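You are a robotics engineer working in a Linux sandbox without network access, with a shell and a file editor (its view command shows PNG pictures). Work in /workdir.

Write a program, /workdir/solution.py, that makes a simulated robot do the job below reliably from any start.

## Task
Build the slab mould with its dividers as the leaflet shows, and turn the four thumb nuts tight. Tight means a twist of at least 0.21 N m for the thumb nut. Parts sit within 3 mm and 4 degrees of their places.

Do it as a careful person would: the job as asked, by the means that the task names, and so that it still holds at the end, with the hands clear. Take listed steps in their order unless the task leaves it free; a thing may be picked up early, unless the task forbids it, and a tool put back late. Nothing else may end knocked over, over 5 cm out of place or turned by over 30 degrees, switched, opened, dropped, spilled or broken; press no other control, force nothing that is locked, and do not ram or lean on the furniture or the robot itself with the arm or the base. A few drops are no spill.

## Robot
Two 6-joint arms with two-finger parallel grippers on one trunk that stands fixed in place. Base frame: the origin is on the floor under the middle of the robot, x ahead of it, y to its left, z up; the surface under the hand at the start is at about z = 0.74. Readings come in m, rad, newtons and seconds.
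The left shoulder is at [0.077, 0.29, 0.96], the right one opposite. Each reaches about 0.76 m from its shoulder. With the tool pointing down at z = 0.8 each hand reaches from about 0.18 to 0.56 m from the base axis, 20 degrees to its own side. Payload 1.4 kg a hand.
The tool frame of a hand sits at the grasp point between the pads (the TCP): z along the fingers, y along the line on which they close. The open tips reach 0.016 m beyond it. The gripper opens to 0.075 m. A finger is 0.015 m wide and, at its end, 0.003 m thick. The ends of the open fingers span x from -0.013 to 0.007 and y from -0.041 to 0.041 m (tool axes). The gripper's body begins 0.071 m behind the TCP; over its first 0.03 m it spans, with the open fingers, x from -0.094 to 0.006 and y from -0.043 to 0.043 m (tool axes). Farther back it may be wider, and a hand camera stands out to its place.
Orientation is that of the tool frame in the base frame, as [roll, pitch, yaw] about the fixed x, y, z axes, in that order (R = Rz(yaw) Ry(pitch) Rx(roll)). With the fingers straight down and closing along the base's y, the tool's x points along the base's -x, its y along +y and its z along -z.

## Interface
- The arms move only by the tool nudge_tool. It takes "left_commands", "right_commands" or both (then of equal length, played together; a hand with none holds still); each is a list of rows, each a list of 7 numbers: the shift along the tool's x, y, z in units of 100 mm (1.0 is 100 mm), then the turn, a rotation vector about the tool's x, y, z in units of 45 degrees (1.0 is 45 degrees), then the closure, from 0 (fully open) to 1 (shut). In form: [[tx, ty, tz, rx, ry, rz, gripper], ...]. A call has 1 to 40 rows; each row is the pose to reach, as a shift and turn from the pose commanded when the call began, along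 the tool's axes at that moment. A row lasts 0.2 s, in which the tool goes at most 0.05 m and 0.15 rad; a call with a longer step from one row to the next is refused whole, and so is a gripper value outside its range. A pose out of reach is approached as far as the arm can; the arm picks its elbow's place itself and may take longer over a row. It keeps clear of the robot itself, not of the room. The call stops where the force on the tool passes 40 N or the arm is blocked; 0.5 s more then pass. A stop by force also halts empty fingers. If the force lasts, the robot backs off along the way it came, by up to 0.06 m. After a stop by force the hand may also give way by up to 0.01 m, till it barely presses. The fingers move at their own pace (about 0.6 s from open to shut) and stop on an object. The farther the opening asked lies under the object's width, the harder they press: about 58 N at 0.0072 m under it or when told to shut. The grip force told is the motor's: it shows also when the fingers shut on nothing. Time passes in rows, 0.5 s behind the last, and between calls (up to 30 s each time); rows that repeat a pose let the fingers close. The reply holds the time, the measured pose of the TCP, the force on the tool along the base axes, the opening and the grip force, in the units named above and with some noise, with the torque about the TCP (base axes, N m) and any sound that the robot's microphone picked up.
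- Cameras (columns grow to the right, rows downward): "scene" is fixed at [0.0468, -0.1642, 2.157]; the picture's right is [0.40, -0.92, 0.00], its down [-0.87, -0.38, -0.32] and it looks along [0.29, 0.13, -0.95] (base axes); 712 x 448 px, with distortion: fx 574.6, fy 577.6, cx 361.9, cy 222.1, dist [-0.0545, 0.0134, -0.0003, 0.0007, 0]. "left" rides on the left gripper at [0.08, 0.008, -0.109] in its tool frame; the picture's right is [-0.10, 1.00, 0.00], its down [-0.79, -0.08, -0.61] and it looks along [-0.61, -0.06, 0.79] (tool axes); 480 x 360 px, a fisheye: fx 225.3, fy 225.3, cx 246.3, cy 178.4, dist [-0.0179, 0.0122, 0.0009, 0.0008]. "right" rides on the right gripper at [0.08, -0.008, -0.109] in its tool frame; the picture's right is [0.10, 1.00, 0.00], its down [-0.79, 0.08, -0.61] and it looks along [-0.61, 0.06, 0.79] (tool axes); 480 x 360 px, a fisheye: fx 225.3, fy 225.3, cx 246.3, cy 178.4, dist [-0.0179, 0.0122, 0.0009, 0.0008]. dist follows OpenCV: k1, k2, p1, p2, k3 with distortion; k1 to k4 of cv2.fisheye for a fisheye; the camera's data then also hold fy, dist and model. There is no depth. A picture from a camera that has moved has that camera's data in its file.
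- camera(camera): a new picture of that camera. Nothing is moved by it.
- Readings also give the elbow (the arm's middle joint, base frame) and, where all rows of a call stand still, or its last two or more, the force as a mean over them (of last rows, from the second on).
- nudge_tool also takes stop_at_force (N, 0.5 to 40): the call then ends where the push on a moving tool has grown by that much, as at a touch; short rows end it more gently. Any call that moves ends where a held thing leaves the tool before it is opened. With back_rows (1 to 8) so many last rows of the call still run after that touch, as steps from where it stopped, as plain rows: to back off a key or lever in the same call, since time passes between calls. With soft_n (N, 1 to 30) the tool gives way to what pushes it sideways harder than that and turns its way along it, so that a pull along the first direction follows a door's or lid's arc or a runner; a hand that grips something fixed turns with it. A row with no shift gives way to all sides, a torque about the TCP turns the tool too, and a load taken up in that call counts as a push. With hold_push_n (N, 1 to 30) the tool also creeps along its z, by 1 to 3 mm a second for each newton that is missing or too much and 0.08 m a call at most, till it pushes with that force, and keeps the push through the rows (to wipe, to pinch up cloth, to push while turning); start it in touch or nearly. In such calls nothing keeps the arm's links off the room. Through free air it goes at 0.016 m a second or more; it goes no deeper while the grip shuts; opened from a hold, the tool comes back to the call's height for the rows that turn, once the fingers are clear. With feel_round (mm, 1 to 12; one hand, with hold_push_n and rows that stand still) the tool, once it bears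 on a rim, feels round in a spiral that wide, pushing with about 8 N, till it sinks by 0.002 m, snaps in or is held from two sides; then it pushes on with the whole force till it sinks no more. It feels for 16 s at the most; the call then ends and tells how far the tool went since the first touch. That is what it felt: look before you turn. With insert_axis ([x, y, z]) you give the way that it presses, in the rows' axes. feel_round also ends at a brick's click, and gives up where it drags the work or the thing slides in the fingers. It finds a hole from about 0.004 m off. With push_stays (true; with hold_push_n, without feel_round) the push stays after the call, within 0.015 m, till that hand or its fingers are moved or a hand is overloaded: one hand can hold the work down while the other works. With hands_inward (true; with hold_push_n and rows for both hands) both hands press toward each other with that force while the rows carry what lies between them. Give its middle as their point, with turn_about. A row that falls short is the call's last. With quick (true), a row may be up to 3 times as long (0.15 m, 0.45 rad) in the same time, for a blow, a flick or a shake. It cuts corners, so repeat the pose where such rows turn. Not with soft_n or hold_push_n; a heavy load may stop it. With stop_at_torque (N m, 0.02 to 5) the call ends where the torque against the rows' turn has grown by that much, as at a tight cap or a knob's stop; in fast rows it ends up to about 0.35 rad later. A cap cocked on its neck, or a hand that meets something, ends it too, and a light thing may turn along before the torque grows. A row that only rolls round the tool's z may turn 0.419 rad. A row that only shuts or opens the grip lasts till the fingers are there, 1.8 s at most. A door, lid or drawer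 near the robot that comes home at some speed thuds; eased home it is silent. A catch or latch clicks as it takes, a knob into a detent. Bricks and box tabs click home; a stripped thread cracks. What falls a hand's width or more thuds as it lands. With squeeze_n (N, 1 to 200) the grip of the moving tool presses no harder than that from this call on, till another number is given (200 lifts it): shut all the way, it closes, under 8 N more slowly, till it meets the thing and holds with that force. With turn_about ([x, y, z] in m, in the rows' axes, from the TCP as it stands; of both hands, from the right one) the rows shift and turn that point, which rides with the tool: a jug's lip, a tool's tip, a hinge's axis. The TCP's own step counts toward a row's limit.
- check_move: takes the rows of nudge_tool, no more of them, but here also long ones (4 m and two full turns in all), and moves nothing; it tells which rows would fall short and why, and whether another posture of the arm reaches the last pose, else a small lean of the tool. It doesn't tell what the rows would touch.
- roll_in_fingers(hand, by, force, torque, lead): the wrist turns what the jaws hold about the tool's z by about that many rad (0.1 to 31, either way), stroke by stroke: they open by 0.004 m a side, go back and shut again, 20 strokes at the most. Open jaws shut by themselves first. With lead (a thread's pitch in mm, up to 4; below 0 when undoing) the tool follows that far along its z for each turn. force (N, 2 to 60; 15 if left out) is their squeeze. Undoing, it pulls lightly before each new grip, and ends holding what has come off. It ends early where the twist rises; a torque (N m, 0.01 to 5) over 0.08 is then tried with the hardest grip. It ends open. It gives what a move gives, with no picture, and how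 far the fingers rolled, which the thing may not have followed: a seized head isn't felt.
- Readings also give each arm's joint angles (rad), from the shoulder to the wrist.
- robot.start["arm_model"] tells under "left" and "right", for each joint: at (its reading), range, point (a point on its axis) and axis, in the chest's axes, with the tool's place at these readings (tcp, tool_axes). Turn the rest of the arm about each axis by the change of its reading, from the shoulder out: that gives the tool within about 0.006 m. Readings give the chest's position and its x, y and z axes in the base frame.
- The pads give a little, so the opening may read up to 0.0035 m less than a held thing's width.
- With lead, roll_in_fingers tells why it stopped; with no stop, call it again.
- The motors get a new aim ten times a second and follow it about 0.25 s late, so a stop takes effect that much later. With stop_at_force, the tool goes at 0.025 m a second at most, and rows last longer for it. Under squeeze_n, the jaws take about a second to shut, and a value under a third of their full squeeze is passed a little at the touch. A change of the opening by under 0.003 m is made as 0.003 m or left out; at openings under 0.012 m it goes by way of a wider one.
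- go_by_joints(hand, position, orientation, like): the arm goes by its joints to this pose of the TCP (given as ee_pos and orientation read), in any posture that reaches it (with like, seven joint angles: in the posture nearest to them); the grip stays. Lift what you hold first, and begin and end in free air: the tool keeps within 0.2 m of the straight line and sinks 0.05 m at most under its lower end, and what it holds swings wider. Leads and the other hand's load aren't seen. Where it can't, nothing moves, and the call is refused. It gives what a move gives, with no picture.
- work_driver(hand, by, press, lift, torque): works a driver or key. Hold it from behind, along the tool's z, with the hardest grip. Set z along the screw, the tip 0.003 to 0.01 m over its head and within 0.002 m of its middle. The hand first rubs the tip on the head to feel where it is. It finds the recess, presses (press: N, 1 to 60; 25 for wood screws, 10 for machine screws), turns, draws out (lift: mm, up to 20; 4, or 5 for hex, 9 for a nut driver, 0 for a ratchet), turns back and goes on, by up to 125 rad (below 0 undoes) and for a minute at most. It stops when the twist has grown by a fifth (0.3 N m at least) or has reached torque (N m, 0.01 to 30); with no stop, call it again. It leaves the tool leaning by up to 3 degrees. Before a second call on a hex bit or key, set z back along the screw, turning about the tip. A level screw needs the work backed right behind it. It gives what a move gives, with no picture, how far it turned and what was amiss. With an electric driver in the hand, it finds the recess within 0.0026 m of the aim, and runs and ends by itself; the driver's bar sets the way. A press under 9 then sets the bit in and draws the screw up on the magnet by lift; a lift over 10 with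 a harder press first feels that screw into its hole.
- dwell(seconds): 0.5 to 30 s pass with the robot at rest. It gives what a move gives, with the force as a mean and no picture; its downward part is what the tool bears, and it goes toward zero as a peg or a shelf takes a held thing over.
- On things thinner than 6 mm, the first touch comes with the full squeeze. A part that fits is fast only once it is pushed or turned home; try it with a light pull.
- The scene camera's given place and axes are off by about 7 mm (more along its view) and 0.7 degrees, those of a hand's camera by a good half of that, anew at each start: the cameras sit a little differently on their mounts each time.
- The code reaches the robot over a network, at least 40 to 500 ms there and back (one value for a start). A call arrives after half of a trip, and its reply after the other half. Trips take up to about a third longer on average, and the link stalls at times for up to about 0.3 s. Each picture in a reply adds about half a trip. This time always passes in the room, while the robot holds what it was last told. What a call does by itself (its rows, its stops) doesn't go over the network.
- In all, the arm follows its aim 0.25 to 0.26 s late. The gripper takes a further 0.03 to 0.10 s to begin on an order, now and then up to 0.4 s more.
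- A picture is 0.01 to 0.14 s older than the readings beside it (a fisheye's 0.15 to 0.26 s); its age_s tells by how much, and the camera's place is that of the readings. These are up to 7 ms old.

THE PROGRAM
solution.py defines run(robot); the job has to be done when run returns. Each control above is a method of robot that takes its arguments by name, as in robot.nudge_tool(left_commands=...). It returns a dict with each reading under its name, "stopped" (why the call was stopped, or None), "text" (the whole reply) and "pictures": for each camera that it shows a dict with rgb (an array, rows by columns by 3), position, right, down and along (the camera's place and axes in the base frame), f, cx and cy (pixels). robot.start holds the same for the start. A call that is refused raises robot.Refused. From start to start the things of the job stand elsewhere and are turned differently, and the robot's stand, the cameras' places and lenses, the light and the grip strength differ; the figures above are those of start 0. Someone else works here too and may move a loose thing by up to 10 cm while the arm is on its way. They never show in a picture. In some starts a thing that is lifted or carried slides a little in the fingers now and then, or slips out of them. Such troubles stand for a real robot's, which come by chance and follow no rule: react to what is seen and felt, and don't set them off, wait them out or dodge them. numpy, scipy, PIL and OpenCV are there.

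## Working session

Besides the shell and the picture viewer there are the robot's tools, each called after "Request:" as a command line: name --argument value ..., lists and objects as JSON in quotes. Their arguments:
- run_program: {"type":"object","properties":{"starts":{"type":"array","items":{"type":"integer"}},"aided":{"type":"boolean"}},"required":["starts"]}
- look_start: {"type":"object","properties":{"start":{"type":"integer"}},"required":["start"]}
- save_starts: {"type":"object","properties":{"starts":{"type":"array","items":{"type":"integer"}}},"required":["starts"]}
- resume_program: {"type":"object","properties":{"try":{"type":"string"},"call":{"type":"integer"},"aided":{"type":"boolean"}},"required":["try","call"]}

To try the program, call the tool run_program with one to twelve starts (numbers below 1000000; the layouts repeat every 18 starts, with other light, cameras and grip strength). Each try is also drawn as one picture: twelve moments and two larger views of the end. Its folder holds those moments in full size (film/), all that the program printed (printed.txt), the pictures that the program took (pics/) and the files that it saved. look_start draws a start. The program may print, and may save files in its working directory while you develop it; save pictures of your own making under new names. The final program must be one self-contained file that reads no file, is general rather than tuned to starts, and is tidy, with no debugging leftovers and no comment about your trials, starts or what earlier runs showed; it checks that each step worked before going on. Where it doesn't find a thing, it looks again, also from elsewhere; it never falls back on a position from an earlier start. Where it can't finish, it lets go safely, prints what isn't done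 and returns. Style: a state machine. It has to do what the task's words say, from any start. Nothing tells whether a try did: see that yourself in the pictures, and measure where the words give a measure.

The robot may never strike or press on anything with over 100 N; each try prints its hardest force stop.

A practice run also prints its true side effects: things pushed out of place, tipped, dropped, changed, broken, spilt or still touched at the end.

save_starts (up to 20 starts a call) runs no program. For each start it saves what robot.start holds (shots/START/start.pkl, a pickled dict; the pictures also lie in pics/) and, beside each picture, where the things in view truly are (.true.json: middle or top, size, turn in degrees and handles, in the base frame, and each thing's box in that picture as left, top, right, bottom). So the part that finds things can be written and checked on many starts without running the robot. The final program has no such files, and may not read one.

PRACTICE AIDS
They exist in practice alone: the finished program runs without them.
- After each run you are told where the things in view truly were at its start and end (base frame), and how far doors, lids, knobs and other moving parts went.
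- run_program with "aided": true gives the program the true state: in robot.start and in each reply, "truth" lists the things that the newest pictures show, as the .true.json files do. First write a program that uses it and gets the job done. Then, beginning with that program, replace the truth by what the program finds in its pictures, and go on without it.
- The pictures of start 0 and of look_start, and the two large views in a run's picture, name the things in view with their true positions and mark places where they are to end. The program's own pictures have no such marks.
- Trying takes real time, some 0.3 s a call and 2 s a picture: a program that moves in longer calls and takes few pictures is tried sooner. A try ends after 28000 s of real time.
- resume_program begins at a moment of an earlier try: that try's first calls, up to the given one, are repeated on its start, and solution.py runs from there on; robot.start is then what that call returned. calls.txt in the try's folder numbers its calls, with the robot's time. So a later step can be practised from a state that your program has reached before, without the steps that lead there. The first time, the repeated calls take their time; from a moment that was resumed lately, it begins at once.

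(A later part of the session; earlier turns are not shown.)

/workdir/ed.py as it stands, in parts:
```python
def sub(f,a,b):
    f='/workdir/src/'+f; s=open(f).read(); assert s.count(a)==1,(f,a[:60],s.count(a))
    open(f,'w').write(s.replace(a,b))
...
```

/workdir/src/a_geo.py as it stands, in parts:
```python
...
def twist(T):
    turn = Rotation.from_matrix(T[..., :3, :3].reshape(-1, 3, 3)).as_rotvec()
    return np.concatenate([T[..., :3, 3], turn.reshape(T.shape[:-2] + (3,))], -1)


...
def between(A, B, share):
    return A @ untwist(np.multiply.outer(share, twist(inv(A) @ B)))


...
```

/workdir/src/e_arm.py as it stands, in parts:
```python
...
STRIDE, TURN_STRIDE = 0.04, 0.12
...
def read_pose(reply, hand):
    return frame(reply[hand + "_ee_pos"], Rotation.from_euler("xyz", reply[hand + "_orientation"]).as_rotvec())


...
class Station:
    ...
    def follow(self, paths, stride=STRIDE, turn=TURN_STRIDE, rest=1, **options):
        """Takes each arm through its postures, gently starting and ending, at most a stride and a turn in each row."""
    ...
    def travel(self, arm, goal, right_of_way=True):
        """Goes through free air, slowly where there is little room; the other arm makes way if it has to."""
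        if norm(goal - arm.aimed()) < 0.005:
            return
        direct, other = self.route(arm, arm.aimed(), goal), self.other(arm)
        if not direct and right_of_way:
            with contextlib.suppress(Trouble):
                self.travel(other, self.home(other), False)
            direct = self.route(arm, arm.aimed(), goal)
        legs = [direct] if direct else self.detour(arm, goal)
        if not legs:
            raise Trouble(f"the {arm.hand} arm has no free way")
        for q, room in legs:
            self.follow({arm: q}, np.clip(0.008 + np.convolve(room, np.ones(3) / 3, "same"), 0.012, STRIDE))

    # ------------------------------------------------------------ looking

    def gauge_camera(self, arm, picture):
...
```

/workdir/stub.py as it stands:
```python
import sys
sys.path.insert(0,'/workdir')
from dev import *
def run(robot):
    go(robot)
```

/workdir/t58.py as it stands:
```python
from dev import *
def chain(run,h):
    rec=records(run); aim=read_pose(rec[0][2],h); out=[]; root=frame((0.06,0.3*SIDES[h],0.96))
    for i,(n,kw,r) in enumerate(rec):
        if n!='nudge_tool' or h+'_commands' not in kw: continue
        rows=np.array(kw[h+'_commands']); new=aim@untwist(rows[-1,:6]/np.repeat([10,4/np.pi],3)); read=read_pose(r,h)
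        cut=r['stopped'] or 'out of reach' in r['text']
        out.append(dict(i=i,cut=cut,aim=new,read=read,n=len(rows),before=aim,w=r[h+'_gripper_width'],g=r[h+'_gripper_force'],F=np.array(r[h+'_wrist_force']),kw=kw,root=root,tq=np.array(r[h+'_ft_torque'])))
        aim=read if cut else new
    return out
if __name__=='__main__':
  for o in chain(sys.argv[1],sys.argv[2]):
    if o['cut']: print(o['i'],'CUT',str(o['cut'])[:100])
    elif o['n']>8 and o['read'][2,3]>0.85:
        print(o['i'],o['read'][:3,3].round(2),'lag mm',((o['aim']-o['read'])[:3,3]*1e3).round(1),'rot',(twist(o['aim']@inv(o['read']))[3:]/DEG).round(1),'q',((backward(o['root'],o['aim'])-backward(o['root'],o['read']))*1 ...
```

```bash
cd /workdir; cat src/h_hand.py
```

```text
# ---------------------------------------------------------------- handling parts

# Where each hand looks from at first: place, yaw, pitch and opening.
SURVEY = [(0.36, 0.10, 0.99, -10, 20, WIDEST), (0.48, 0.27, 0.97, 0, 30, 0.04), (0.32, 0.33, 0.99, 0, 0, 0.0)]
IN_HAND = sigma((2, 0.2, 2), (0.3, 1.5, 0.3))
CREEP = sigma((1, 0.03, 1), (0.05, 0.7, 0.05))
SET_DOWN = sigma((3, 3, 0.3), (0.2, 0.2, 2))
SEATED = 0.0028
DIP = 0.007
AMPLE_TORQUE = 0.45


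def between_pads(T):
    """The tool pose that a grasp asks for, in the tool's frame, once the pads have squared the part up."""
    for _ in range(3):
        T = frame(turn=np.cross(T[:3, 1], Y)) @ T
    return slide(Y, -T[1, 3]) @ T


def upright(T, level):
    return planar(T[0, 3], T[1, 3], level, yaw_of(T))


class Handler(Planner):
    """Takes things, watches them in the hand and sets them in their places."""

    # ------------------------------------------------------------ looking for things

    def survey_views(self):
        views = []
        for arm in self.arms:
            for x, y, z, yaw, pitch, opening in SURVEY:
                pose = planar(x, y * arm.side, z, yaw * arm.side * DEG) @ spin(Y, -pitch * DEG) @ DOWN
                pose = pose @ untwist(self.random.uniform(-1, 1, 6) * sigma(20, 10) * min(self.restlessness, 1))
                arm.opening = 0 if arm.held else opening
                self.travel(arm, within_limits(arm.posture(pose)))
                views.append(self.kept(self.photograph(arm, gauge=arm.opening > 0)))
        return views + [self.kept(self.photograph())]

    def face(self, arm, points, **options):
        """Takes an empty hand to where its camera sees the points."""
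        arm.opening = 0
        self.travel(arm, self.viewpoint(arm, points, **options))

    def search(self, thing):
        """Finds a thing that has moved or fallen: round its last place first, then all over the table."""
        last, family = thing.world(), self.family(thing)
        locate = self.locate_part if thing.shape in SEATS else self.locate
        points = apply(upright(last, TABLE), np.stack(grid([-0.1, 0, 0.1], [-0.1, 0, 0.1], [0.03]), 1))
        views = []
        for arm in self.arms:
            if not arm.held:
                self.face(arm, points, nearest=0.22, unlike=views)
                views.append(self.photograph(arm))
                self.observe(views[-1:], skip=family)
                self.kept(views[-1])
                self.travel(arm, self.home(arm))
        if not locate(thing, views + [self.kept(self.photograph())], around(last, 0.27), 0.66):
            views += self.survey_views()
            self.observe(views, within=3, skip=family)
            if not locate(thing, views, WORK_AREA, max(0.6 - 0.05 * self.restlessness, 0.45)):
                raise Trouble(f"the {thing.shape.name} is not in sight")

    def search_in_hand(self, arm):
        """Finds how a part has slid between the pads."""
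        part, other = arm.held, self.other(arm)
        self.face(other, apply(part.world(), part.shape.filling(1)), facing=arm.T[:3, 1])
        views = [self.photograph(each) for each in self.arms]
        x, z, turn = grid(np.linspace(-0.02, 0.02, 11), np.linspace(-0.02, 0.02, 11), np.linspace(-60, 60, 31) * DEG)
        poses = slide(X, x) @ slide(Z, z) @ spin(Y, turn) @ part.T
        known = [thing for thing in self.things if thing is not part]
        merit = sum(Clues(view, part.shape, known).merit(arm.T @ poses) for view in views)
        if not self.try_places(part, views, [(T, as_seen_from(T, 2 * IN_HAND)) for T in poses[np.argsort(-merit)[:4]]]):
            raise Trouble(f"the {part.shape.name} is not seen in the hand")

    def doubt(self, thing, times):
        """Allows for the thing to have shifted a little."""
        whole = thing.chain()[-1]
        if whole in self.arms:
            self.belief.loosen(thing, times * as_seen_from(thing.T, CREEP))
        else:
            self.belief.loosen(whole, times * self.lying_doubt(whole))
        if whole.shape in RACK_LOADS:
            self.belief.loosen(thing, IN_RACK)

    def behold(self, things, arms, times=1):
        """Looks at things, and searches wider for those that are not quite where they were."""
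        views = [self.photograph(arm) for arm in arms]
        for reaches in (NEAR_SEARCH, WIDE_SEARCH):
            for thing in things:
                self.doubt(thing, times)
            seen = self.observe(views, reaches=reaches)
            if set(seen) & set(self.family(self.base)):
                seen += [thing for thing in things if self.base in thing.chain()]
            seen += [arm.held for arm in self.arms if arm.held and arm.held.shape is NUT]
            for wall in things:
                if wall in seen and wall.shape is END_WALL and wall.is_loose():
                    self.check_facing(wall, views)
            things, times = [thing for thing in things if thing not in seen], 6
            if not things:
                return
        self.missing += things
        raise Trouble(f"the {things[0].shape.name} is not where it was")

    def check_facing(self, wall, views):
        """Makes sure in close views which side of an end wall has the grooves."""
        fits = []
        for yaw in (0, np.pi):
            with supposing(wall, wall.T @ spin(Z, yaw)):
                fits.append(self.belief.fit([(view, wall) for view in views], self.things, reaches=(4, 3, 2.5)))
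        this_way, other_way = (fit.details[wall] / max(fit.all_details[wall], 1) for fit in fits)
        if other_way > max(this_way + 0.05, 0.7) and fits[1].details[wall] > fits[0].details[wall]:
            wall.T = wall.T @ spin(Z, np.pi)
            raise Trouble("the end wall faces the other way")

    # ------------------------------------------------------------ taking and letting go

    def come_down(self, arm, thing, pose, opening, lift=LIFT, way=Z):
        """Brings the hand to a pose in the thing's frame, looking at the thing as it comes."""
        def short_by(distance):
            return thing.world() @ slide(way, distance) @ pose

        arm.opening = opening
        self.travel(arm, arm.posture(short_by(lift)))
        for distance in (0.62 * lift, 0):
            self.behold([thing], [arm])
            if self.straight(arm, short_by(distance), stride=0.01, stop_at_force=GUARD_FORCE):
                raise Trouble("the hand has met something")
        if not self.settle(arm, short_by(0), 1.5 * MM, 2):
            raise Trouble("the hand has met something")

    def shut_on(self, grasps, squeeze=200):
        self.grip([grasp.arm for grasp in grasps], 0, squeeze)
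        note("gripped", [round(grasp.arm.width / MM, 1) for grasp in grasps])  #dbg
        for grasp in grasps:
            if not -min(3.6 * MM, grasp.span / 2) < grasp.arm.width - grasp.span < 3 * MM:
                self.missing.append(grasp.thing)
                raise Trouble(f"the {grasp.thing.shape.name} is not between the fingers")

    def take_hold(self, grasp):
        """Shuts the hand on a part; a thin one that lies flat is felt for and held gently."""
        arm, thing = grasp.arm, grasp.thing
        by_edges = grasp.span > 0.04
        if by_edges:
            self.straight(arm, thing.world() @ slide(grasp.way, -0.002) @ grasp.reach, stride=0.002, stop_at_force=6)
        self.shut_on([grasp], 30 if by_edges else 200)
        thing.T = between_pads(inv(arm.T) @ thing.world() @ grasp.reach) @ inv(grasp.hold)
        thing.parent, arm.held, arm.span = arm, thing, arm.width
        self.belief.loosen(thing, as_seen_from(thing.T, IN_HAND), keep=0)

    def pick_up(self, grasp):
        arm, thing = grasp.arm, grasp.thing
        self.make_way(arm, *(thing.world() @ slide(grasp.way, [0, LIFT]) @ grasp.reach))
        self.come_down(arm, thing, grasp.reach, grasp.opening, LIFT, grasp.way)
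        self.take_hold(grasp)
        self.rise(arm, 0.07)
        self.behold([thing], [arm])

    def hand_over(self, grasp):
        taker, giver, part = grasp.arm, self.other(grasp.arm), grasp.thing
        self.travel(taker, self.home(taker))
        self.travel(giver, giver.posture(grasp.place @ inv(part.T)))
        self.come_down(taker, part, grasp.reach, grasp.opening, HAND_OVER_LIFT)
        self.take_hold(grasp)
        giver.held = None
        self.grip([giver], giver.span + 0.02)
        self.rise(giver, 0.06, -giver.T[:3, 2])
        self.travel(giver, self.home(giver))
        self.behold([part], [taker], 2)

    def bring(self, arm, pose, tolerance=0.7 * MM, tries=3):
        """Brings the held part to a pose; returns whether its way was free."""
        return self.settle(arm, pose @ inv(arm.held.T), tolerance, tries)

    def lower(self, arm, pose, force=14, stride=0.005, turn=0.04):
        """Takes the held part toward a pose till it meets resistance; returns how far above that it has stayed."""
        self.straight(arm, pose @ inv(arm.held.T), stride=stride, turn=turn, stop_at_force=force)
        return self.misfit(arm.held, pose)[:, 2].mean()

    def misfit(self, part, pose):
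        """How far the part's corners lie from where they would at the pose."""
        corners = NUT_HEAD[None] if part.shape is NUT else part.shape.filling(1)
        return apply(part.world(), corners) - apply(pose, corners)

    def let_go(self, arm, parent, lift=LIFT):
        part = arm.held
        self.relax([arm])
        part.attach(parent)
        arm.held = None
        self.grip([arm], arm.span + 0.014)
        self.rise(arm, lift)

    def set_down(self, arm, place):
        """Stands the held part on the table or on the plate."""
        part = arm.held
        self.make_way(arm, place @ inv(part.T))
        self.travel(arm, arm.posture(raised(place, 0.03) @ inv(part.T)))
        self.behold([part], [arm])
        self.bring(arm, raised(place, 0.008), 1.5 * MM, 2)
        self.lower(arm, raised(place, -0.002), force=8)
        self.let_go(arm, None)
        part.T = upright(part.T, place[2, 3])
        self.belief.loosen(part, SET_DOWN, keep=0)
        self.behold([part], [arm])

    def lay_down(self, arm):
        """Puts the held part on a free spot, just as it is tilted."""
        def lowest():
            return apply(part.world(), part.shape.filling(1))[:, 2].min()

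        part = arm.held
        place = self.choose_place(arm, self.spots(part, 0.04) @ inv(upright(part.world(), lowest())) @ part.world(), 0.03)
        if place is not None:
            self.travel(arm, arm.posture(raised(place, 0.03) @ inv(part.T)))
        self.lower(arm, raised(part.world(), TABLE - lowest()), force=8)
        self.let_go(arm, None)
        self.missing.insert(0, part)

    def back_off(self, arm):
        """Takes a hand up and, if it holds no part, home."""
        if not arm.held and arm.opening < arm.width - 2 * MM:
            self.grip([arm], min(arm.width + 0.013, WIDEST))
        if arm.T[2, 3] < TABLE + 0.15:
            self.rise(arm, TABLE + 0.15 - arm.T[2, 3])
        if not arm.held:
            self.travel(arm, self.home(arm), False)

    # ------------------------------------------------------------ bringing things within reach

    def drag(self, thing, grasps, goal):
        """Slides a thing over the table by its handles."""
        first, arms = grasps[0], [grasp.arm for grasp in grasps]
        self.make_way(first.arm, first.thing.world() @ first.reach, first.place @ first.hold)
        for grasp in grasps:
            self.come_down(grasp.arm, grasp.thing, grasp.reach, grasp.opening)
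        self.shut_on(grasps)
        holds = {arm: inv(thing.T) @ arm.T for arm in arms}
        for _ in range(2):
            self.follow({arm: self.line(arm, goal @ holds[arm]) for arm in arms}, stride=0.008, turn=0.03)
            note("dragged", [(arm.lag() / MM).round(1) for arm in arms], [self.reply[arm.hand + "_wrist_force"] for arm in arms])  #dbg
        self.relax(arms)
        thing.T = upright(between(*(arm.T @ inv(holds[arm]) for arm in (arms[0], arms[-1])), 0.5), TABLE)
        if thing.shape in RACK_LOADS:
            self.belief.loosen(first.thing, 3 * IN_RACK)
        self.grip(arms, first.opening)
        self.follow({arm: self.line(arm, raised(arm.T, LIFT)) for arm in arms}, stride=0.02)
        self.behold([first.thing], arms, 4)

    def hook(self, part, arm, sweep, outcome):
        self.make_way(arm, *(part.T @ sweep), raised(part.T @ sweep[-1], 0.04))
        self.come_down(arm, part, sweep[0], 0, 0.03, part.T[2, :3])
        self.straight(arm, *(part.T @ sweep[1:]), stride=0.008, turn=0.04)
        self.rise(arm, 0.04)
        part.T = outcome
        self.missing.append(part)

    # ------------------------------------------------------------ building

    def insert(self, arm, seat, end):
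        """Lowers the held part into its seat, with the other hand's camera looking on; returns whether it went in."""
        part, other = arm.held, self.other(arm)
        shape, entry = part.shape, ENTRY[part.shape]

        def over(height, shift=0.0, dip=0.0):
            return self.base.world() @ seat @ frame((shift * end, 0, height), (0, end * dip / shape.high[0], 0))

        tools, cameras = np.array([over(HOVER[shape]), over(entry), over(0)]) @ inv(part.T), [arm]
        if shape is NUT:
            self.make_way(arm, *tools)
        self.travel(arm, arm.posture(tools[0]))
        if shape is not NUT:
            self.face(other, apply(over(entry + 0.008), shape.filling(1)), busy=arm.posture(tools), facing=over(0)[:3, 1])
            cameras.append(other)
        self.behold([part, self.base], cameras)
        self.bring(arm, over(entry + 0.01), tries=2)
        self.behold([part], cameras)
        if shape in (END_WALL, BAR, NUT):
            entered = self.thread(arm, over, entry)
        else:
            entered = self.slot(arm, over, entry, cameras)
        if entered and shape is not NUT:
            entered = self.press_home(arm, over(0), cameras)
        if entered:
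            self.let_go(arm, self.base, 0.012 if shape is NUT else LIFT)
        else:
            self.relax([arm])
            self.rise(arm, over(HOVER[shape])[2, 3] - part.world()[2, 3])
        return entered

    def thread(self, arm, over, entry):
        """Starts a part with holes on its studs."""
        self.bring(arm, over(entry + 0.002), 1 * MM)
        short = self.lower(arm, over(entry - 0.009), force=9, stride=0.002)
        note("threaded", round(short / MM, 1), (twist(inv(over(entry - 0.009)) @ arm.held.world()) / sigma(1, 1)).round(1), (arm.lag() / MM).round(1), self.reply[arm.hand + "_wrist_force"])  #dbg
        return short < 0.005

    def slot(self, arm, over, entry, cameras):
        """Starts a wall or divider: one end dips in and is pushed against its stop, which lets the other end follow."""
        self.bring(arm, over(entry + DIP + 0.002, -0.002, DIP))
        if self.lower(arm, over(entry - 0.001, -0.002, DIP), force=9, stride=0.003) > 0.005:
            return False
        self.bring(arm, over(entry - 0.001, 0.003, DIP))
        note("pushed", (twist(inv(over(entry - 0.001, 0, DIP)) @ arm.held.world()) / sigma(1, 1)).round(1), (arm.lag() / MM).round(1), self.reply[arm.hand + "_wrist_force"])  #dbg
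        self.lower(arm, over(entry - 0.01, 0.0015), force=9, stride=0.002, turn=0.015)
        self.behold([arm.held], cameras, 3)
        note("slotted", (twist(inv(over(entry - 0.01)) @ arm.held.world()) / sigma(1, 1)).round(1), (arm.lag() / MM).round(1), self.reply[arm.hand + "_wrist_force"])  #dbg
        return self.misfit(arm.held, over(0))[:, 2].max() < entry - 0.003

    def press_home(self, arm, pose, cameras):
        """Lowers a part that has been started all the way; where it sticks, the hand eases off and looks."""
        for _ in range(3):
            self.relax([arm])
            short = self.lower(arm, raised(pose, -0.002)) - 0.002
            note("lowered", round(short / MM, 1), (twist(inv(pose) @ arm.held.world()) / sigma(1, 1)).round(1), (arm.lag() / MM).round(1), self.reply[arm.hand + "_wrist_force"])  #dbg
            if short > 0.0015:
                self.behold([arm.held], cameras, 3)
            if self.misfit(arm.held, pose)[:, 2].max() < SEATED:
                return True
        return False

    # ------------------------------------------------------------ the thumb nuts

    def twist_felt(self, arm):
        return self.reply[arm.hand + "_ft_torque"][2]

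    def reach_for_nut(self, nut):
        """Brings an open hand round a nut on its stud; returns the arm and the postures of a stroke."""
        arm, stroke = self.choose_strokes(nut)
        arm.opening = NUT_OPENING
        if norm(arm.T[:2, 3] - nut.world()[:2, 3]) < 0.02:
            self.rise(arm, 0.02)
        self.make_way(arm, *(self.base.world() @ stroke[::6]))
        self.come_down(arm, nut, inv(nut.T) @ stroke[0], NUT_OPENING, 0.025)
        return arm, self.base.world() @ stroke

    def roll(self, arm, poses, **options):
        return self.follow({arm: arm.posture(poses)}, stride=0.02, turn=0.36, quick=True, **options)

    def roll_back(self, arm, stroke, reached):
        """Turns the open hand back to the start of the stroke, well clear of the bar on its way."""
        self.roll(arm, raised(stroke[reached::-1], 0.007 * ramp(np.arange(reached, -1, -1), 0, 16)))

    def grip_nut(self, arm, nut, squeeze):
        self.grip([arm], 0, squeeze)
        if abs(arm.width - thickness(NUT)) > 4 * MM:
            self.missing.append(nut)
            raise Trouble("the thumb nut is not between the fingers")

    def screw_down(self, nut):
        """Runs the nut down with a light grip, then tightens it with a firm one; returns the twist that it took."""
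        arm, stroke = self.reach_for_nut(nut)
        turned = 0
        while turned < 9 * 2 * np.pi:
            self.grip_nut(arm, nut, 14)
            cut = self.roll(arm, raised(stroke, -1.5 * MM), stop_at_torque=0.12)
            reached = np.argmin(norm(arm.posture(stroke) - arm.q))
            turned += reached * 5 * DEG
            felt = self.twist_felt(arm)
            note("stroke", round(turned / 2 / np.pi, 2), cut and "cut", felt, ((arm.aimed() - arm.q) * 1e3).round())  #dbg
            self.grip([arm], NUT_OPENING)
            self.roll_back(arm, stroke, reached)
            if cut or felt > 0.15:
                felt = self.tighten(arm, nut, stroke)
                if felt >= AMPLE_TORQUE:
                    self.rise(arm, 0.03)
                    return felt
        raise Trouble("the thumb nut does not get tight")

    def tighten(self, arm, nut, stroke):
        """Turns on in small steps until the twist is ample; returns the twist felt."""
        first = max(len(stroke) // 2 - 6, 0)
        self.roll(arm, stroke[:first + 1])
        self.grip_nut(arm, nut, 200)
        angle = felt = 0
        while felt < AMPLE_TORQUE and angle < min(60, 5 * len(stroke[first + 1:])) * DEG:
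            angle += (4 if felt < 0.2 else 2) * DEG
            self.follow({arm: arm.posture(between(stroke[first], stroke[first + 1], angle / (5 * DEG)))[None]}, stride=0.01, rest=3)
            felt = self.twist_felt(arm)
            note("  tighten", round(angle / DEG, 1), felt, ((arm.aimed() - arm.q) * 1e3).round(), round(yaw_of(arm.T) / DEG, 1), self.reply[arm.hand + "_wrist_force"])  #dbg
        self.relax([arm])
        self.grip([arm], NUT_OPENING)
        if felt < AMPLE_TORQUE:
            self.roll_back(arm, stroke, first)
        return felt
```

```bash
cd /workdir; cat src/i_job.py
```

```text
# ---------------------------------------------------------------- the job as a state machine

MOST_TROUBLES = 12
MOST_PICKS = 10
ROOM_TO_SWING = 0.09


class Job(Handler):
    """Each state is a method that does one step, checks it and names the next state."""

    def __init__(self, robot):
        super().__init__(robot)
        self.state, self.troubles, self.picks = "survey", 0, 0
        self.grasp = self.spot = self.seat = self.goal = self.part = None
        self.to_arrange, self.twists = [], {}

    def work(self):
        while self.state:
            checkpoint(self)  #dbg
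            try:
                self.state = getattr(self, self.state)()
            except Exception as trouble:  # whatever ends a step early, the hands have to be made safe
                note("TROUBLE", self.state, trouble, "" if isinstance(trouble, Trouble) else __import__("traceback").format_exc())  #dbg
                print(f"{self.state}: {trouble}")
                self.troubles += 1
                self.restlessness = 0.5 * (self.troubles - 1)
                if self.state in ("give_up", "withdraw"):
                    self.state = "report"
                else:
                    self.state = "recover" if self.troubles <= MOST_TROUBLES else "give_up"

    def advanced(self):
        self.troubles = self.picks = self.restlessness = 0

    def due(self):
        """The kind of part that the leaflet asks for next."""
        return None if self.to_arrange else next((shape for shape in SEATS if self.empty_seats(shape)), None)

    def strays(self):
        """Parts that have fallen over or lie on top of something."""
        return [thing for thing in self.things if thing.shape in SEATS and thing.parent is None and not self.stands(thing)]

    def slack_nuts(self):
        return [nut for nut in self.things if nut.shape is NUT and nut.parent is self.base and nut not in self.twists]

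    # ------------------------------------------------------------ the states

    def survey(self):
        self.take_stock(self.survey_views())
        self.to_arrange = [thing for thing in self.things if thing is self.base or thing.shape in RACK_LOADS]
        self.advanced()
        return "choose"

    def choose(self):
        if self.missing:
            return "find"
        if self.holder():
            return "carry"
        if self.strays():
            return "plan"
        if self.to_arrange:
            return "arrange"
        if self.slack_nuts():
            return "screw"
        return "plan" if self.due() else "withdraw"

    def find(self):
        """Looks for a thing that is not where it was."""
        thing = self.missing[0]
        gone = thing if thing.parent in self.arms + [None] else self.what_has_gone(thing)
        if thing.parent in self.arms:
            self.search_in_hand(thing.parent)
        elif gone:
            self.search(gone)
            self.adopt(gone)
        self.missing = [node for node in self.missing if (gone or thing) not in node.chain()]
        return "choose"

    def what_has_gone(self, part):
        """Looks again at a part on the base or in a rack; returns it or its carrier if that has gone, else None."""
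        arm = min((arm for arm in self.arms if not arm.held), key=lambda arm: norm(arm.root[:3, 3] - part.world()[:3, 3]))
        self.face(arm, np.vstack([apply(node.world(), node.shape.filling(1)) for node in part.chain()]), nearest=0.2)
        self.doubt(part, 1)
        views = [self.photograph(arm)]
        seen = self.observe(views)
        if not set(seen) & set(self.family(part.parent)):
            return part.parent
        if part in seen or part.shape is STUD or self.presence(part, views) > 0.6:
            return None
        part.attach(None)
        self.twists.pop(part, None)
        return part

    def adopt(self, part):
        """Notes a part that has been found in a seat, or in a rack, as being there."""
        for carrier, place in self.berths(part.shape) if part.shape in SEATS else ():
            play = (0.004, 0.004, 0.008 if part.shape is NUT else SEATED) if carrier is self.base else (0.025, 0.005, 0.003)
            for pose in carrier.world() @ place @ turns(part.shape):
                if np.all(np.abs(self.misfit(part, pose) @ pose[:3, :3]) < play):
                    part.attach(carrier)
                    self.belief.loosen(part, IN_SEAT, keep=0)

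    def arrange(self):
        """Draws the base and then the racks within reach, putting nuts aside that lie in the way."""
        thing = self.to_arrange[0]
        if self.goal is None:
            self.goal = self.base_goal() if thing is self.base else self.rack_goal(thing)
        if self.goal is not None:
            note("goal", thing.shape.name, thing.T[:2, 3].round(3), round(yaw_of(thing.T) / DEG), self.goal[:2, 3].round(3), round(yaw_of(self.goal) / DEG))  #dbg
            nuts, way = self.nuts_in_way(thing, self.goal)
            if nuts:
                self.grasp = self.grasp_for_parking(nuts[0], way)
                if self.grasp is None:
                    self.left_lying.append(nuts[0])
                    self.goal = None
                    return "choose"
                self.spot = self.grasp.place
                return "pick"
            grasps = self.choose_handles(thing, self.goal)
            if grasps:
                self.drag(thing, grasps, self.goal)
                self.advanced()
        self.goal = None
        self.to_arrange.pop(0)
        return "choose"

    def plan(self):
        """Chooses the next part: a fallen one first, and no other while one lies on the base."""
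        strays = self.strays()
        groups = [[part] for part in strays]
        if all(gaps(apply(part.T, part.shape.core), [self.base]).min() > 0.01 for part in strays):
            parts = [part for part in self.loose(self.due()) if part not in strays]
            groups += [[part] for part in parts] if self.due() in (END_WALL, BAR) else [parts]
        for parts in filter(None, groups):
            state = self.plan_for(parts)
            if state != "pick":
                state = self.plan_clearing(parts[0]) or state
            if state:
                return state
        part = groups[0][0]
        self.missing.append(part)
        self.to_arrange += part.chain()[1:]
        raise Trouble(f"no hand can take the {part.shape.name}")

    def plan_for(self, parts):
        """Chooses how to get one of the parts: straight to its seat, or else by a detour; None if there is no way."""
        part, shape = parts[0], parts[0].shape
        direct = min(self.pair_off(parts), key=cost_of) if shape is self.due() else None
        detour = self.goal = None
        if cost_of(direct) > (7 if shape in (END_WALL, BAR) else 12):
            if shape is BAR and self.stands(part):
                self.goal = self.choose_hook(part)
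            if not self.goal and shape in STEADY and tilt_of(part.world()) < 20 * DEG:
                detour = self.grasp_for_regrasp(part) if shape is self.due() else self.grasp_for_parking(part, [self.base])
        self.grasp = detour or direct or self.grasp_for_hand_over(part)
        self.part, self.spot = part, detour.place if detour else None
        if not self.goal and not self.grasp:
            self.goal = self.choose_hook(part)
        return "fetch" if self.goal else self.grasp and "pick"

    def plan_clearing(self, part):
        """Chooses how to get a nut away that lies close to a part which is hard to take; None if there is none."""
        for nut in self.loose(NUT):
            if nut is not part and gaps(nut.T[:3, 3], [part], 0.2) < ROOM_TO_SWING:
                grasp = self.grasp_for_parking(nut, [part], ROOM_TO_SWING)
                hook = None if grasp else self.choose_hook(nut)
                if grasp or hook:
                    self.part, self.grasp, self.spot, self.goal = nut, grasp, grasp and grasp.place, hook
                    return "pick" if grasp else "fetch"
        return None

    def fetch(self):
        self.hook(self.part, *self.goal)
        self.goal = None
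        return self.count_pick("choose")

    def count_pick(self, following):
        self.picks += 1
        return following if self.picks <= MOST_PICKS else "give_up"

    def pick(self):
        g = self.grasp  #dbg
        note("grasp", g.thing.shape.name, g.thing.world()[:3, 3].round(3), g.arm.hand, "cost", round(g.cost, 1), "along", round(g.hold[0, 3] / MM), "tilt", round(180 - tilt_of(g.hold) / DEG), "lean", round(norm(twist(inv(g.hold) @ g.reach)[3:]) / DEG), "to", g.place[:3, 3].round(3), self.spot is None)  #dbg
        self.pick_up(self.grasp)
        return self.count_pick("carry")

    def carry(self):
        """Decides where the held part goes: to the spot planned for it, to a seat, or to the other hand."""
        arm = self.holder()
        part, shape = arm.held, arm.held.shape
        if self.spot is not None and self.choose_place(arm, self.spot[None], 0.03) is not None:
            return "put_down"
        is_due = shape is self.due()
        places = self.seat_poses(shape) if is_due else self.spots(part, 0.03)
        place = self.choose_place(arm, places, HOVER[shape], self.grasp and self.grasp.place)
        if place is not None and is_due:
            self.seat, self.spot = inv(self.base.world()) @ place, None
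            return "fit"
        if place is None and shape in STEADY:
            place = self.choose_place(arm, self.spots(part, 0.03), 0.03)
        self.spot = place
        if place is not None:
            return "put_down"
        self.grasp = self.choose_hand_over(arm, places[:40])
        return "pass_on" if self.grasp else "shed"

    def put_down(self):
        self.set_down(self.holder(), self.spot)
        self.spot = None
        return "choose"

    def pass_on(self):
        g = self.grasp  #dbg
        note("hand-over", g.arm.hand, "cost", round(g.cost, 1), (twist(g.place) / sigma(1, 1)).round(), "along", round(g.hold[0, 3] / MM), "tilt", round(180 - tilt_of(g.hold) / DEG))  #dbg
        self.hand_over(self.grasp)
        return self.count_pick("carry")

    def fit(self):
        arm = self.holder()
        self.part = arm.held
        if any(self.insert(arm, self.seat, end) for end in (1, -1, 1)):
            return "check"
        if self.part.shape in STEADY:
            self.spot = self.choose_place(arm, self.spots(self.part, 0.03), 0.03)
        elif self.troubles % 2:
            self.grasp = self.choose_hand_over(arm, self.seat_poses(self.part.shape))
            if self.grasp:
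                return "pass_on"
        raise Trouble(f"the {self.part.shape.name} does not go in")

    def check(self):
        """Looks whether the part sits in its seat."""
        part, is_nut = self.part, self.part.shape is NUT
        part.T = raised(self.seat, (THREAD_START - NUT_SEAT) * MM * is_nut)
        self.belief.loosen(part, IN_SEAT, keep=0)
        seen = self.look(*self.arms)
        note("checked", part.shape.name, part in seen, (twist(inv(self.seat) @ part.T) / sigma(1, 1)).round(1))  #dbg
        if not is_nut and (part not in seen or self.misfit(part, self.base.world() @ self.seat)[:, 2].max() > SEATED):
            part.attach(None)
            self.missing.insert(0, part)
            raise Trouble(f"the {part.shape.name} is not seen in its seat")
        self.advanced()
        return "choose"

    def screw(self):
        nut = self.slack_nuts()[0]
        self.twists[nut] = self.screw_down(nut)
        nut.T = upright(nut.T, NUT_SEAT * MM)
        self.belief.loosen(nut, IN_SEAT)
        self.advanced()
        return "choose"

    def recover(self):
        """Gets the hands into free air."""
        for arm in self.arms:
            if arm.has_lost():
                part, arm.held, self.spot = arm.held, None, None
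                part.parent, part.T = None, upright(part.world(), TABLE)
                self.missing.insert(0, part)
        self.relax(self.arms)
        for arm in sorted(self.arms, key=lambda arm: -arm.T[2, 3]):
            with contextlib.suppress(Trouble):
                self.back_off(arm)
        self.goal = None
        return "choose" if self.patch else "survey"

    def shed(self):
        self.lay_down(self.holder())
        return "choose"

    def give_up(self):
        self.recover()
        if self.holder():
            self.shed()
        return "withdraw"

    def withdraw(self):
        for arm in self.arms:
            self.travel(arm, self.home(arm))
        return "report"

    def report(self):
        if not self.patch:
            print("Not done: the kit was not found, and nothing is built.")
            return None
        undone = [f"{len(self.empty_seats(shape))} x {shape.name} not fitted" for shape in SEATS if self.empty_seats(shape)]
        if len(self.twists) < len(STUDS):
            undone.append(f"{len(STUDS) - len(self.twists)} x thumb nut not tight")
        print("Not done: " + ", ".join(undone) if undone else "The mould is built and its four thumb nuts are tight.")
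        return None


def run(robot):
    Job(robot).work()
```

```bash
cd /workdir; export OMP_NUM_THREADS=1 OPENBLAS_NUM_THREADS=1; python3 t58.py 029_start149 right 2>&1 | cut -c1-200 | head -70
```

```text
9 [ 0.48 -0.27  0.97] lag mm [1.4 1.2 1.3] rot [-0.1 -0.3  0.2] q [ 3.  1. -4. -2. -2. -0.] [0.9 0.7 0. ]
11 [ 0.32 -0.33  0.99] lag mm [-0.6  0.2  0.8] rot [ 0.1  0.3 -0. ] q [-0.  2. -5.  8.  1.  0.] [-0.2  0.  -0.5]
59 CUT stopped in row 4 (right hand): the force on the tool changed by as much as was asked; the commanded 
69 [ 0.48 -0.01  0.87] lag mm [ 0.9  1.5 -0.2] rot [-0.  -0.2 -0.3] q [ 2.  6. -9.  1. -5.  6.] [-1.3 -0.7  0. ]
103 [ 0.4  -0.    1.03] lag mm [1.3 0.5 0.3] rot [ 0.3 -0.1 -0.4] q [ 0.  4. -2. -5. -6.  5.] [0.3 0.5 0.2]
144 [ 0.33 -0.33  0.99] lag mm [-0.7  1.2 -0.4] rot [ 0.8 -0.2 -0.6] q [-6. -5.  6. -3. 15.  5.] [0.9 0.6 0.8]
156 [ 0.48 -0.1   0.88] lag mm [2.  3.  2.4] rot [ 1.1 -0.1 -0.2] q [-2.  1. -9. -3. 17.  4.] [-1.7 -0.2  0.3]
158 [ 0.33 -0.33  0.99] lag mm [-1.9  0.1  1. ] rot [ 0.4 -0.1 -1. ] q [-7. -7.  3.  4.  8. 11.] [1.1 0.5 0.5]
169 [0.37 0.07 0.88] lag mm [3.6 3.1 4.9] rot [ 0.9 -0.2 -0.6] q [ -4.   2. -19.   1.   6.   9.] [-1.3 -0.7 -0.3]
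221 [0.51 0.06 0.87] lag mm [4.5 1.7 7.5] rot [ 0.9 -0.4 -0.6] q [ -3.   1. -23.   0.   5.  13.] [-2.  -1.5  0.2]
275 [0.42 0.07 0.86] lag mm [4.6 3.  4.2] rot [ 0.7 -0.3 -0.5] q [ -3.   8. -27.   5.   2.   7.] [-0.9 -1.  -0.4]
308 [0.47 0.05 0.86] lag mm [4.1 2.8 5.1] rot [ 0.8 -0.3 -0.8] q [ -1.  -0. -14.  -8.   2.  17.] [ 0.5  1.4 -0.7]
341 [ 0.52 -0.06  1.02] lag mm [-0.1 -0.8  4.8] rot [ 0.7  0.  -0.5] q [-3. -9.  0. -5.  3. 16.] [-1.5 -0.2 -0.9]
373 [ 0.58 -0.06  0.89] lag mm [ 0.8 -0.2  4.1] rot [ 1.1  0.3 -0.5] q [ -1. -23.  52. -85.  13.  61.] [-2.3  0.3  0.6]
438 [ 0.53 -0.1   0.88] lag mm [ 1.3 -0.7  2. ] rot [ 0.4 -0.2 -0.8] q [ -2. -26.  50. -68.   8.  41.] [-2.6  1.   0.8]
473 [0.58 0.01 0.9 ] lag mm [3.7 0.4 8.6] rot [ 0.8 -1.  -0.6] q [ -1.  -8.  -2. -20.  -5.  15.] [ 2.1  0.1 -0.2]
475 [ 0.33 -0.33  0.99] lag mm [-2.7  1.1  1.9] rot [ 0.5  0.1 -0.4] q [-3. -8.  2.  9.  9.  4.] [ 1.5 -0.5  0.2]
486 [ 0.49 -0.01  0.95] lag mm [2.  1.9 6. ] rot [ 1.  -0.3 -0.6] q [ -1.  -6.  -3. -11.   5.  18.] [-0.8  0.2 -0.7]
503 [ 0.33 -0.33  0.99] lag mm [-2.   0.5  1.1] rot [ 0.5 -0.1 -0.6] q [-5. -8.  4.  3.  9.  5.] [ 0.7 -0.2  0.2]
516 [0.6  0.03 0.86] lag mm [4.3 1.6 7. ] rot [ 1.1 -0.4 -0.7] q [ -3.   2. -23.   5.   1.  16.] [-1.7 -1.3 -0.2]
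518 [ 0.33 -0.33  0.99] lag mm [ 0.5  1.4 -0.2] rot [ 0.7 -0.1 -0.3] q [-2.  0. -0. -2. 12.  3.] [ 0.4 -0.6 -0.3]
529 [0.38 0.01 0.93] lag mm [1.  2.3 6.3] rot [ 1.  -0.4 -0. ] q [  1.  -9.  -1. -16.  10.  14.] [-0.2 -0.3  0.9]
642 [ 0.37 -0.03  0.87] lag mm [2.4 4.  4.3] rot [ 0.9 -0.1  0.1] q [ -1.   2. -21.   7.  11.   0.] [-0.3 -0.4  0.6]
655 [ 0.37 -0.03  0.86] lag mm [2.2 3.3 5. ] rot [ 0.9 -0.5 -0. ] q [-0. -7. -9. -1.  4.  0.] [ 0.1 -1.4 -0.4]
668 [ 0.33 -0.33  0.99] lag mm [-1.3  0.7  2.5] rot [ 0.7 -0.3 -0.5] q [-7. -9. -1.  6. 13.  3.] [ 0.7  0.5 -0.3]
669 [0.38 0.01 0.9 ] lag mm [2.5 4.7 5.9] rot [ 1.1 -0.   0.1] q [ -1.   6. -32.  13.  14.   1.] [-0.8 -1.3  0.4]
671 [ 0.36 -0.04  0.86] lag mm [3.3 3.8 5.6] rot [ 0.8 -0.5  0. ] q [ -1.  -3. -18.   5.   4.  -1.] [-0.8 -0.7 -0.1]
685 [ 0.33 -0.34  0.99] lag mm [-1.9  1.5  3.1] rot [ 0.7 -0.3 -0.5] q [ -4. -11.  -1.   8.  13.   5.] [1.  0.6 0. ]
686 [ 0.38 -0.03  0.91] lag mm [1.3 4.1 4.2] rot [ 1.2 -0.2 -0.2] q [ 1. -4. -7. -5. 13.  6.] [-1.6 -0.9  0.1]
688 [ 0.36 -0.05  0.86] lag mm [1.8 3.  5. ] rot [ 0.7 -0.5 -0.1] q [ 1. -7. -9.  2.  2.  2.] [ 0.  -0.4 -0.1]
701 [ 0.33 -0.33  0.99] lag mm [-0.9  0.8  1.8] rot [ 0.7 -0.1 -0.6] q [-6. -3. -5.  8. 13.  5.] [ 1.2 -0.5  0.1]
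702 [0.38 0.02 0.92] lag mm [0.8 1.6 5.6] rot [ 1.2 -0.  -0.3] q [-4. -9.  0. -6. 15.  8.] [-0.7 -0.6 -1.5]
704 [ 0.36 -0.05  0.86] lag mm [2.7 3.2 4.8] rot [ 0.6 -0.6 -0.2] q [  1.  -3. -15.   4.  -0.   4.] [-1.1  0.   1.2]
717 [ 0.33 -0.34  0.99] lag mm [-0.2  1.2  1.8] rot [ 0.7 -0.3 -0.6] q [-5. -4. -4.  4. 13.  6.] [-0.1  0.3  0. ]
718 [ 0.37 -0.04  0.9 ] lag mm [2.3 3.3 5.3] rot [ 1. -0. -0.] q [ -3.   0. -22.  10.  13.   0.] [-0.1 -0.2  0.7]
721 [ 0.36 -0.06  0.86] lag mm [1.7 3.3 5.1] rot [ 0.5 -0.4  0. ] q [  2.  -5. -13.   6.   1.   2.] [-0.1 -0.5  0.5]
735 [ 0.33 -0.33  0.99] lag mm [-1.5  0.9  2.1] rot [ 0.7 -0.3 -0.7] q [-6. -8. -0.  5. 13.  6.] [-0.9  0.5  0.1]
736 [ 0.39 -0.06  0.92] lag mm [2.4 4.5 6.6] rot [ 1.4 -0.3 -0.3] q [  1.  -5.  -8. -11.  18.  16.] [-0.5 -0.4 -0.4]
738 [ 0.35 -0.07  0.86] lag mm [2.5 3.5 5.1] rot [ 0.6 -0.8  0. ] q [  3.  -7. -10.  -0.  -2.   2.] [ 0.3 -0.8 -0.5]
751 [ 0.33 -0.33  0.99] lag mm [-1.   0.7  1.6] rot [ 0.7 -0.2 -0.7] q [-7. -6. -1.  4. 13.  6.] [-0.9  0.2  0.2]
752 [ 0.38 -0.05  0.88] lag mm [2.6 4.6 4. ] rot [ 1.2 -0.3 -0.3] q [ -0.  -1. -16.  -1.  12.   7.] [ 0.6 -0.5  0.4]
754 [ 0.35 -0.08  0.86] lag mm [2.6 4.1 4.1] rot [ 0.5 -0.4  0. ] q [  2.   0. -18.   6.   2.   1.] [ 0.1  0.1 -0.1]
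761 CUT stopped in row 15 (right hand): the torque grew by the amount asked; the commanded pose is now the m
789 CUT stopped in row 6 (right hand): the torque grew by the amount asked; the commanded pose is now the me
815 CUT stopped in row 4 (right hand): the force on the tool changed by as much as was asked; the commanded 
818 [ 0.4  -0.12  0.89] lag mm [ 1.3 -1.8  1.8] rot [ 0.1  0.2 -0.2] q [ -7.   3. -11.  13.   4.  -4.] [ 0.6 -0.3  0.7]
819 [ 0.33 -0.33  0.99] lag mm [-0.1 -2.3 -0.5] rot [ 0.3  0.4 -0.1] q [-10.   7.  -5.   5.   4.  -8.] [ 1.  -0.2 -1.1]
823 [ 0.36 -0.18  0.87] lag mm [1.2 0.6 0.9] rot [1.  0.1 0.4] q [ -3.  15. -16.  21.  16. -23.] [ 0.3 -0.5 -0.3]
825 [ 0.33 -0.33  0.99] lag mm [-0.5 -3.2 -0.7] rot [ 0.2  0.2 -0.4] q [-13.   2.   1.   0.   3.  -6.] [-0.1  0.  -0.1]
835 [0.47 0.16 0.88] lag mm [1.1 1.3 2.6] rot [ 0.9  0.1 -0.2] q [ -2.  -3.   2. -10.   7.  10.] [-1.9 -1.   0.1]
840 CUT stopped in row 7 (right hand): the force on the tool changed by as much as was asked; the commanded 
846 [ 0.33 -0.33  0.99] lag mm [-1.6 -3.3  2.7] rot [-0.3  0.4 -0.2] q [ -8.   1. -11.  16.  -6.  -5.] [ 0.4 -1.1  1.3]
945 [ 0.5  -0.06  0.88] lag mm [-0.1 -3.8  0. ] rot [-0.3  0.1  0.1] q [-5. -9. 16. -5. -3. -8.] [-2.4 -0.8 -0.9]
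960 [ 0.5  -0.06  0.86] lag mm [-1.5 -3.9 -0.1] rot [-0.   0.5 -0.4] q [-7. -7. 12.  2.  4.  1.] [-2.  -0.5  0.2]
1031 CUT stopped in row 11 (right hand): the torque grew by the amount asked; the commanded pose is now the m
1054 [ 0.33 -0.34  0.99] lag mm [-1.7  1.3 -0.1] rot [ 0.2 -0.1 -0.2] q [ 2. -9. 10. -3.  3.  6.] [ 0.1 -0.3  0.4]
```

```bash
cd /workdir; export OMP_NUM_THREADS=1 OPENBLAS_NUM_THREADS=1; cat > t59.py <<'E'
from t58 import *
import glob
runs=[p.split('/')[-1] for p in sorted(glob.glob('runs/02[5679]_start*'))]
for gain in (0,0.15,0.3,0.5):
    L=[];N=[]
    for run in runs:
        for h in ('left','right'):
            key=(run,h)
            if key not in globals().setdefault('CH',{}): CH[key]=chain(run,h)
            C=np.eye(4)
            for o in CH[key]:
                if o['cut']: C=np.eye(4); continue
                A=C@o['aim']
                lag=np.r_[(A-o['read'])[:3,3]*1e3,twist(A@inv(o['read']))[3:]/DEG]
                kw=o['kw']
                if kw.get('quick') and not kw.get('stop_at_torque') and o['w']>0.012: N.append(lag)
                if o['n']>6 and not any(k.startswith('stop_at') or k=='quick' for k in kw) and o['read'][2,3]>0.85:
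                    L.append(lag)
                    C=between(A,o['read'],gain)@inv(o['aim'])
    L=np.array(L);N=np.array(N)
    print(gain,len(L),'travel mean',L.mean(0).round(2),'sd',L.std(0).round(2),'p99',np.percentile(np.abs(L),99,axis=0).round(1))
    print(gain,len(N),'  roll mean',N.mean(0).round(2),'sd',N.std(0).round(2),'p99',np.percentile(np.abs(N),99,axis=0).round(1))
E
python3 t59.py
```

```text
0 1058 travel mean [ 0.22  0.18  0.41  0.07 -0.01 -0.09] sd [1.67 1.45 1.74 0.35 0.28 0.41] p99 [5.3 4.  6.7 1.  0.7 1.1]
0 845   roll mean [ 0.11 -0.83  0.62 -0.   -0.05 -0.27] sd [1.87 2.89 1.25 0.64 0.42 0.48] p99 [5.6 5.2 3.4 0.8 0.7 1.4]
0.15 1058 travel mean [ 0.14  0.14  0.16  0.03 -0.   -0.05] sd [1.39 1.18 1.32 0.28 0.26 0.36] p99 [4.3 3.4 3.7 0.7 0.7 1.1]
0.15 845   roll mean [-0.06 -0.68  0.64 -0.02 -0.05 -0.21] sd [1.89 3.06 1.22 0.69 0.43 0.41] p99 [4.1 3.5 3.2 0.6 0.7 1.4]
0.3 1058 travel mean [ 0.14  0.14  0.15  0.02 -0.   -0.04] sd [1.39 1.17 1.35 0.29 0.26 0.36] p99 [4.2 3.3 3.7 0.7 0.7 1. ]
0.3 845   roll mean [-0.2  -0.6   0.72 -0.03 -0.04 -0.17] sd [1.85 3.02 1.22 0.69 0.43 0.39] p99 [3.1 2.6 3.2 0.6 0.7 1.4]
0.5 1058 travel mean [ 0.13  0.13  0.16  0.02 -0.   -0.03] sd [1.47 1.21 1.45 0.31 0.28 0.37] p99 [4.2 3.4 3.9 0.7 0.8 1. ]
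0.5 845   roll mean [-0.38 -0.53  0.81 -0.04 -0.02 -0.14] sd [1.83 3.03 1.22 0.69 0.43 0.39] p99 [2.8 2.5 3.4 0.6 0.7 1.4]
```

```bash
cd /workdir; export OMP_NUM_THREADS=1 OPENBLAS_NUM_THREADS=1; python3 - <<'E'
from ed import *
sub('e_arm.py','''            self.follow({arm: q}, np.clip(0.008 + np.convolve(room, np.ones(3) / 3, "same"), 0.012, STRIDE))
''','''            self.follow({arm: q}, np.clip(0.008 + np.convolve(room, np.ones(3) / 3, "same"), 0.012, STRIDE))
        # The aim is known only by adding up steps; in free air the reading shows how far it has strayed.
        arm.aim = between(arm.aim, read_pose(self.reply, arm.hand), 0.2)
''')
E
grep -n "def between" -A8 src/a_geo.py; cp stub.py solution.py
```

```text
96:def between(A, B, share):
97-    return A @ untwist(np.multiply.outer(share, twist(inv(A) @ B)))
98-
99-
100-def raised(T, height):
101-    return slide(Z, height) @ T
102-
103-
104-def yaw_of(T):
```

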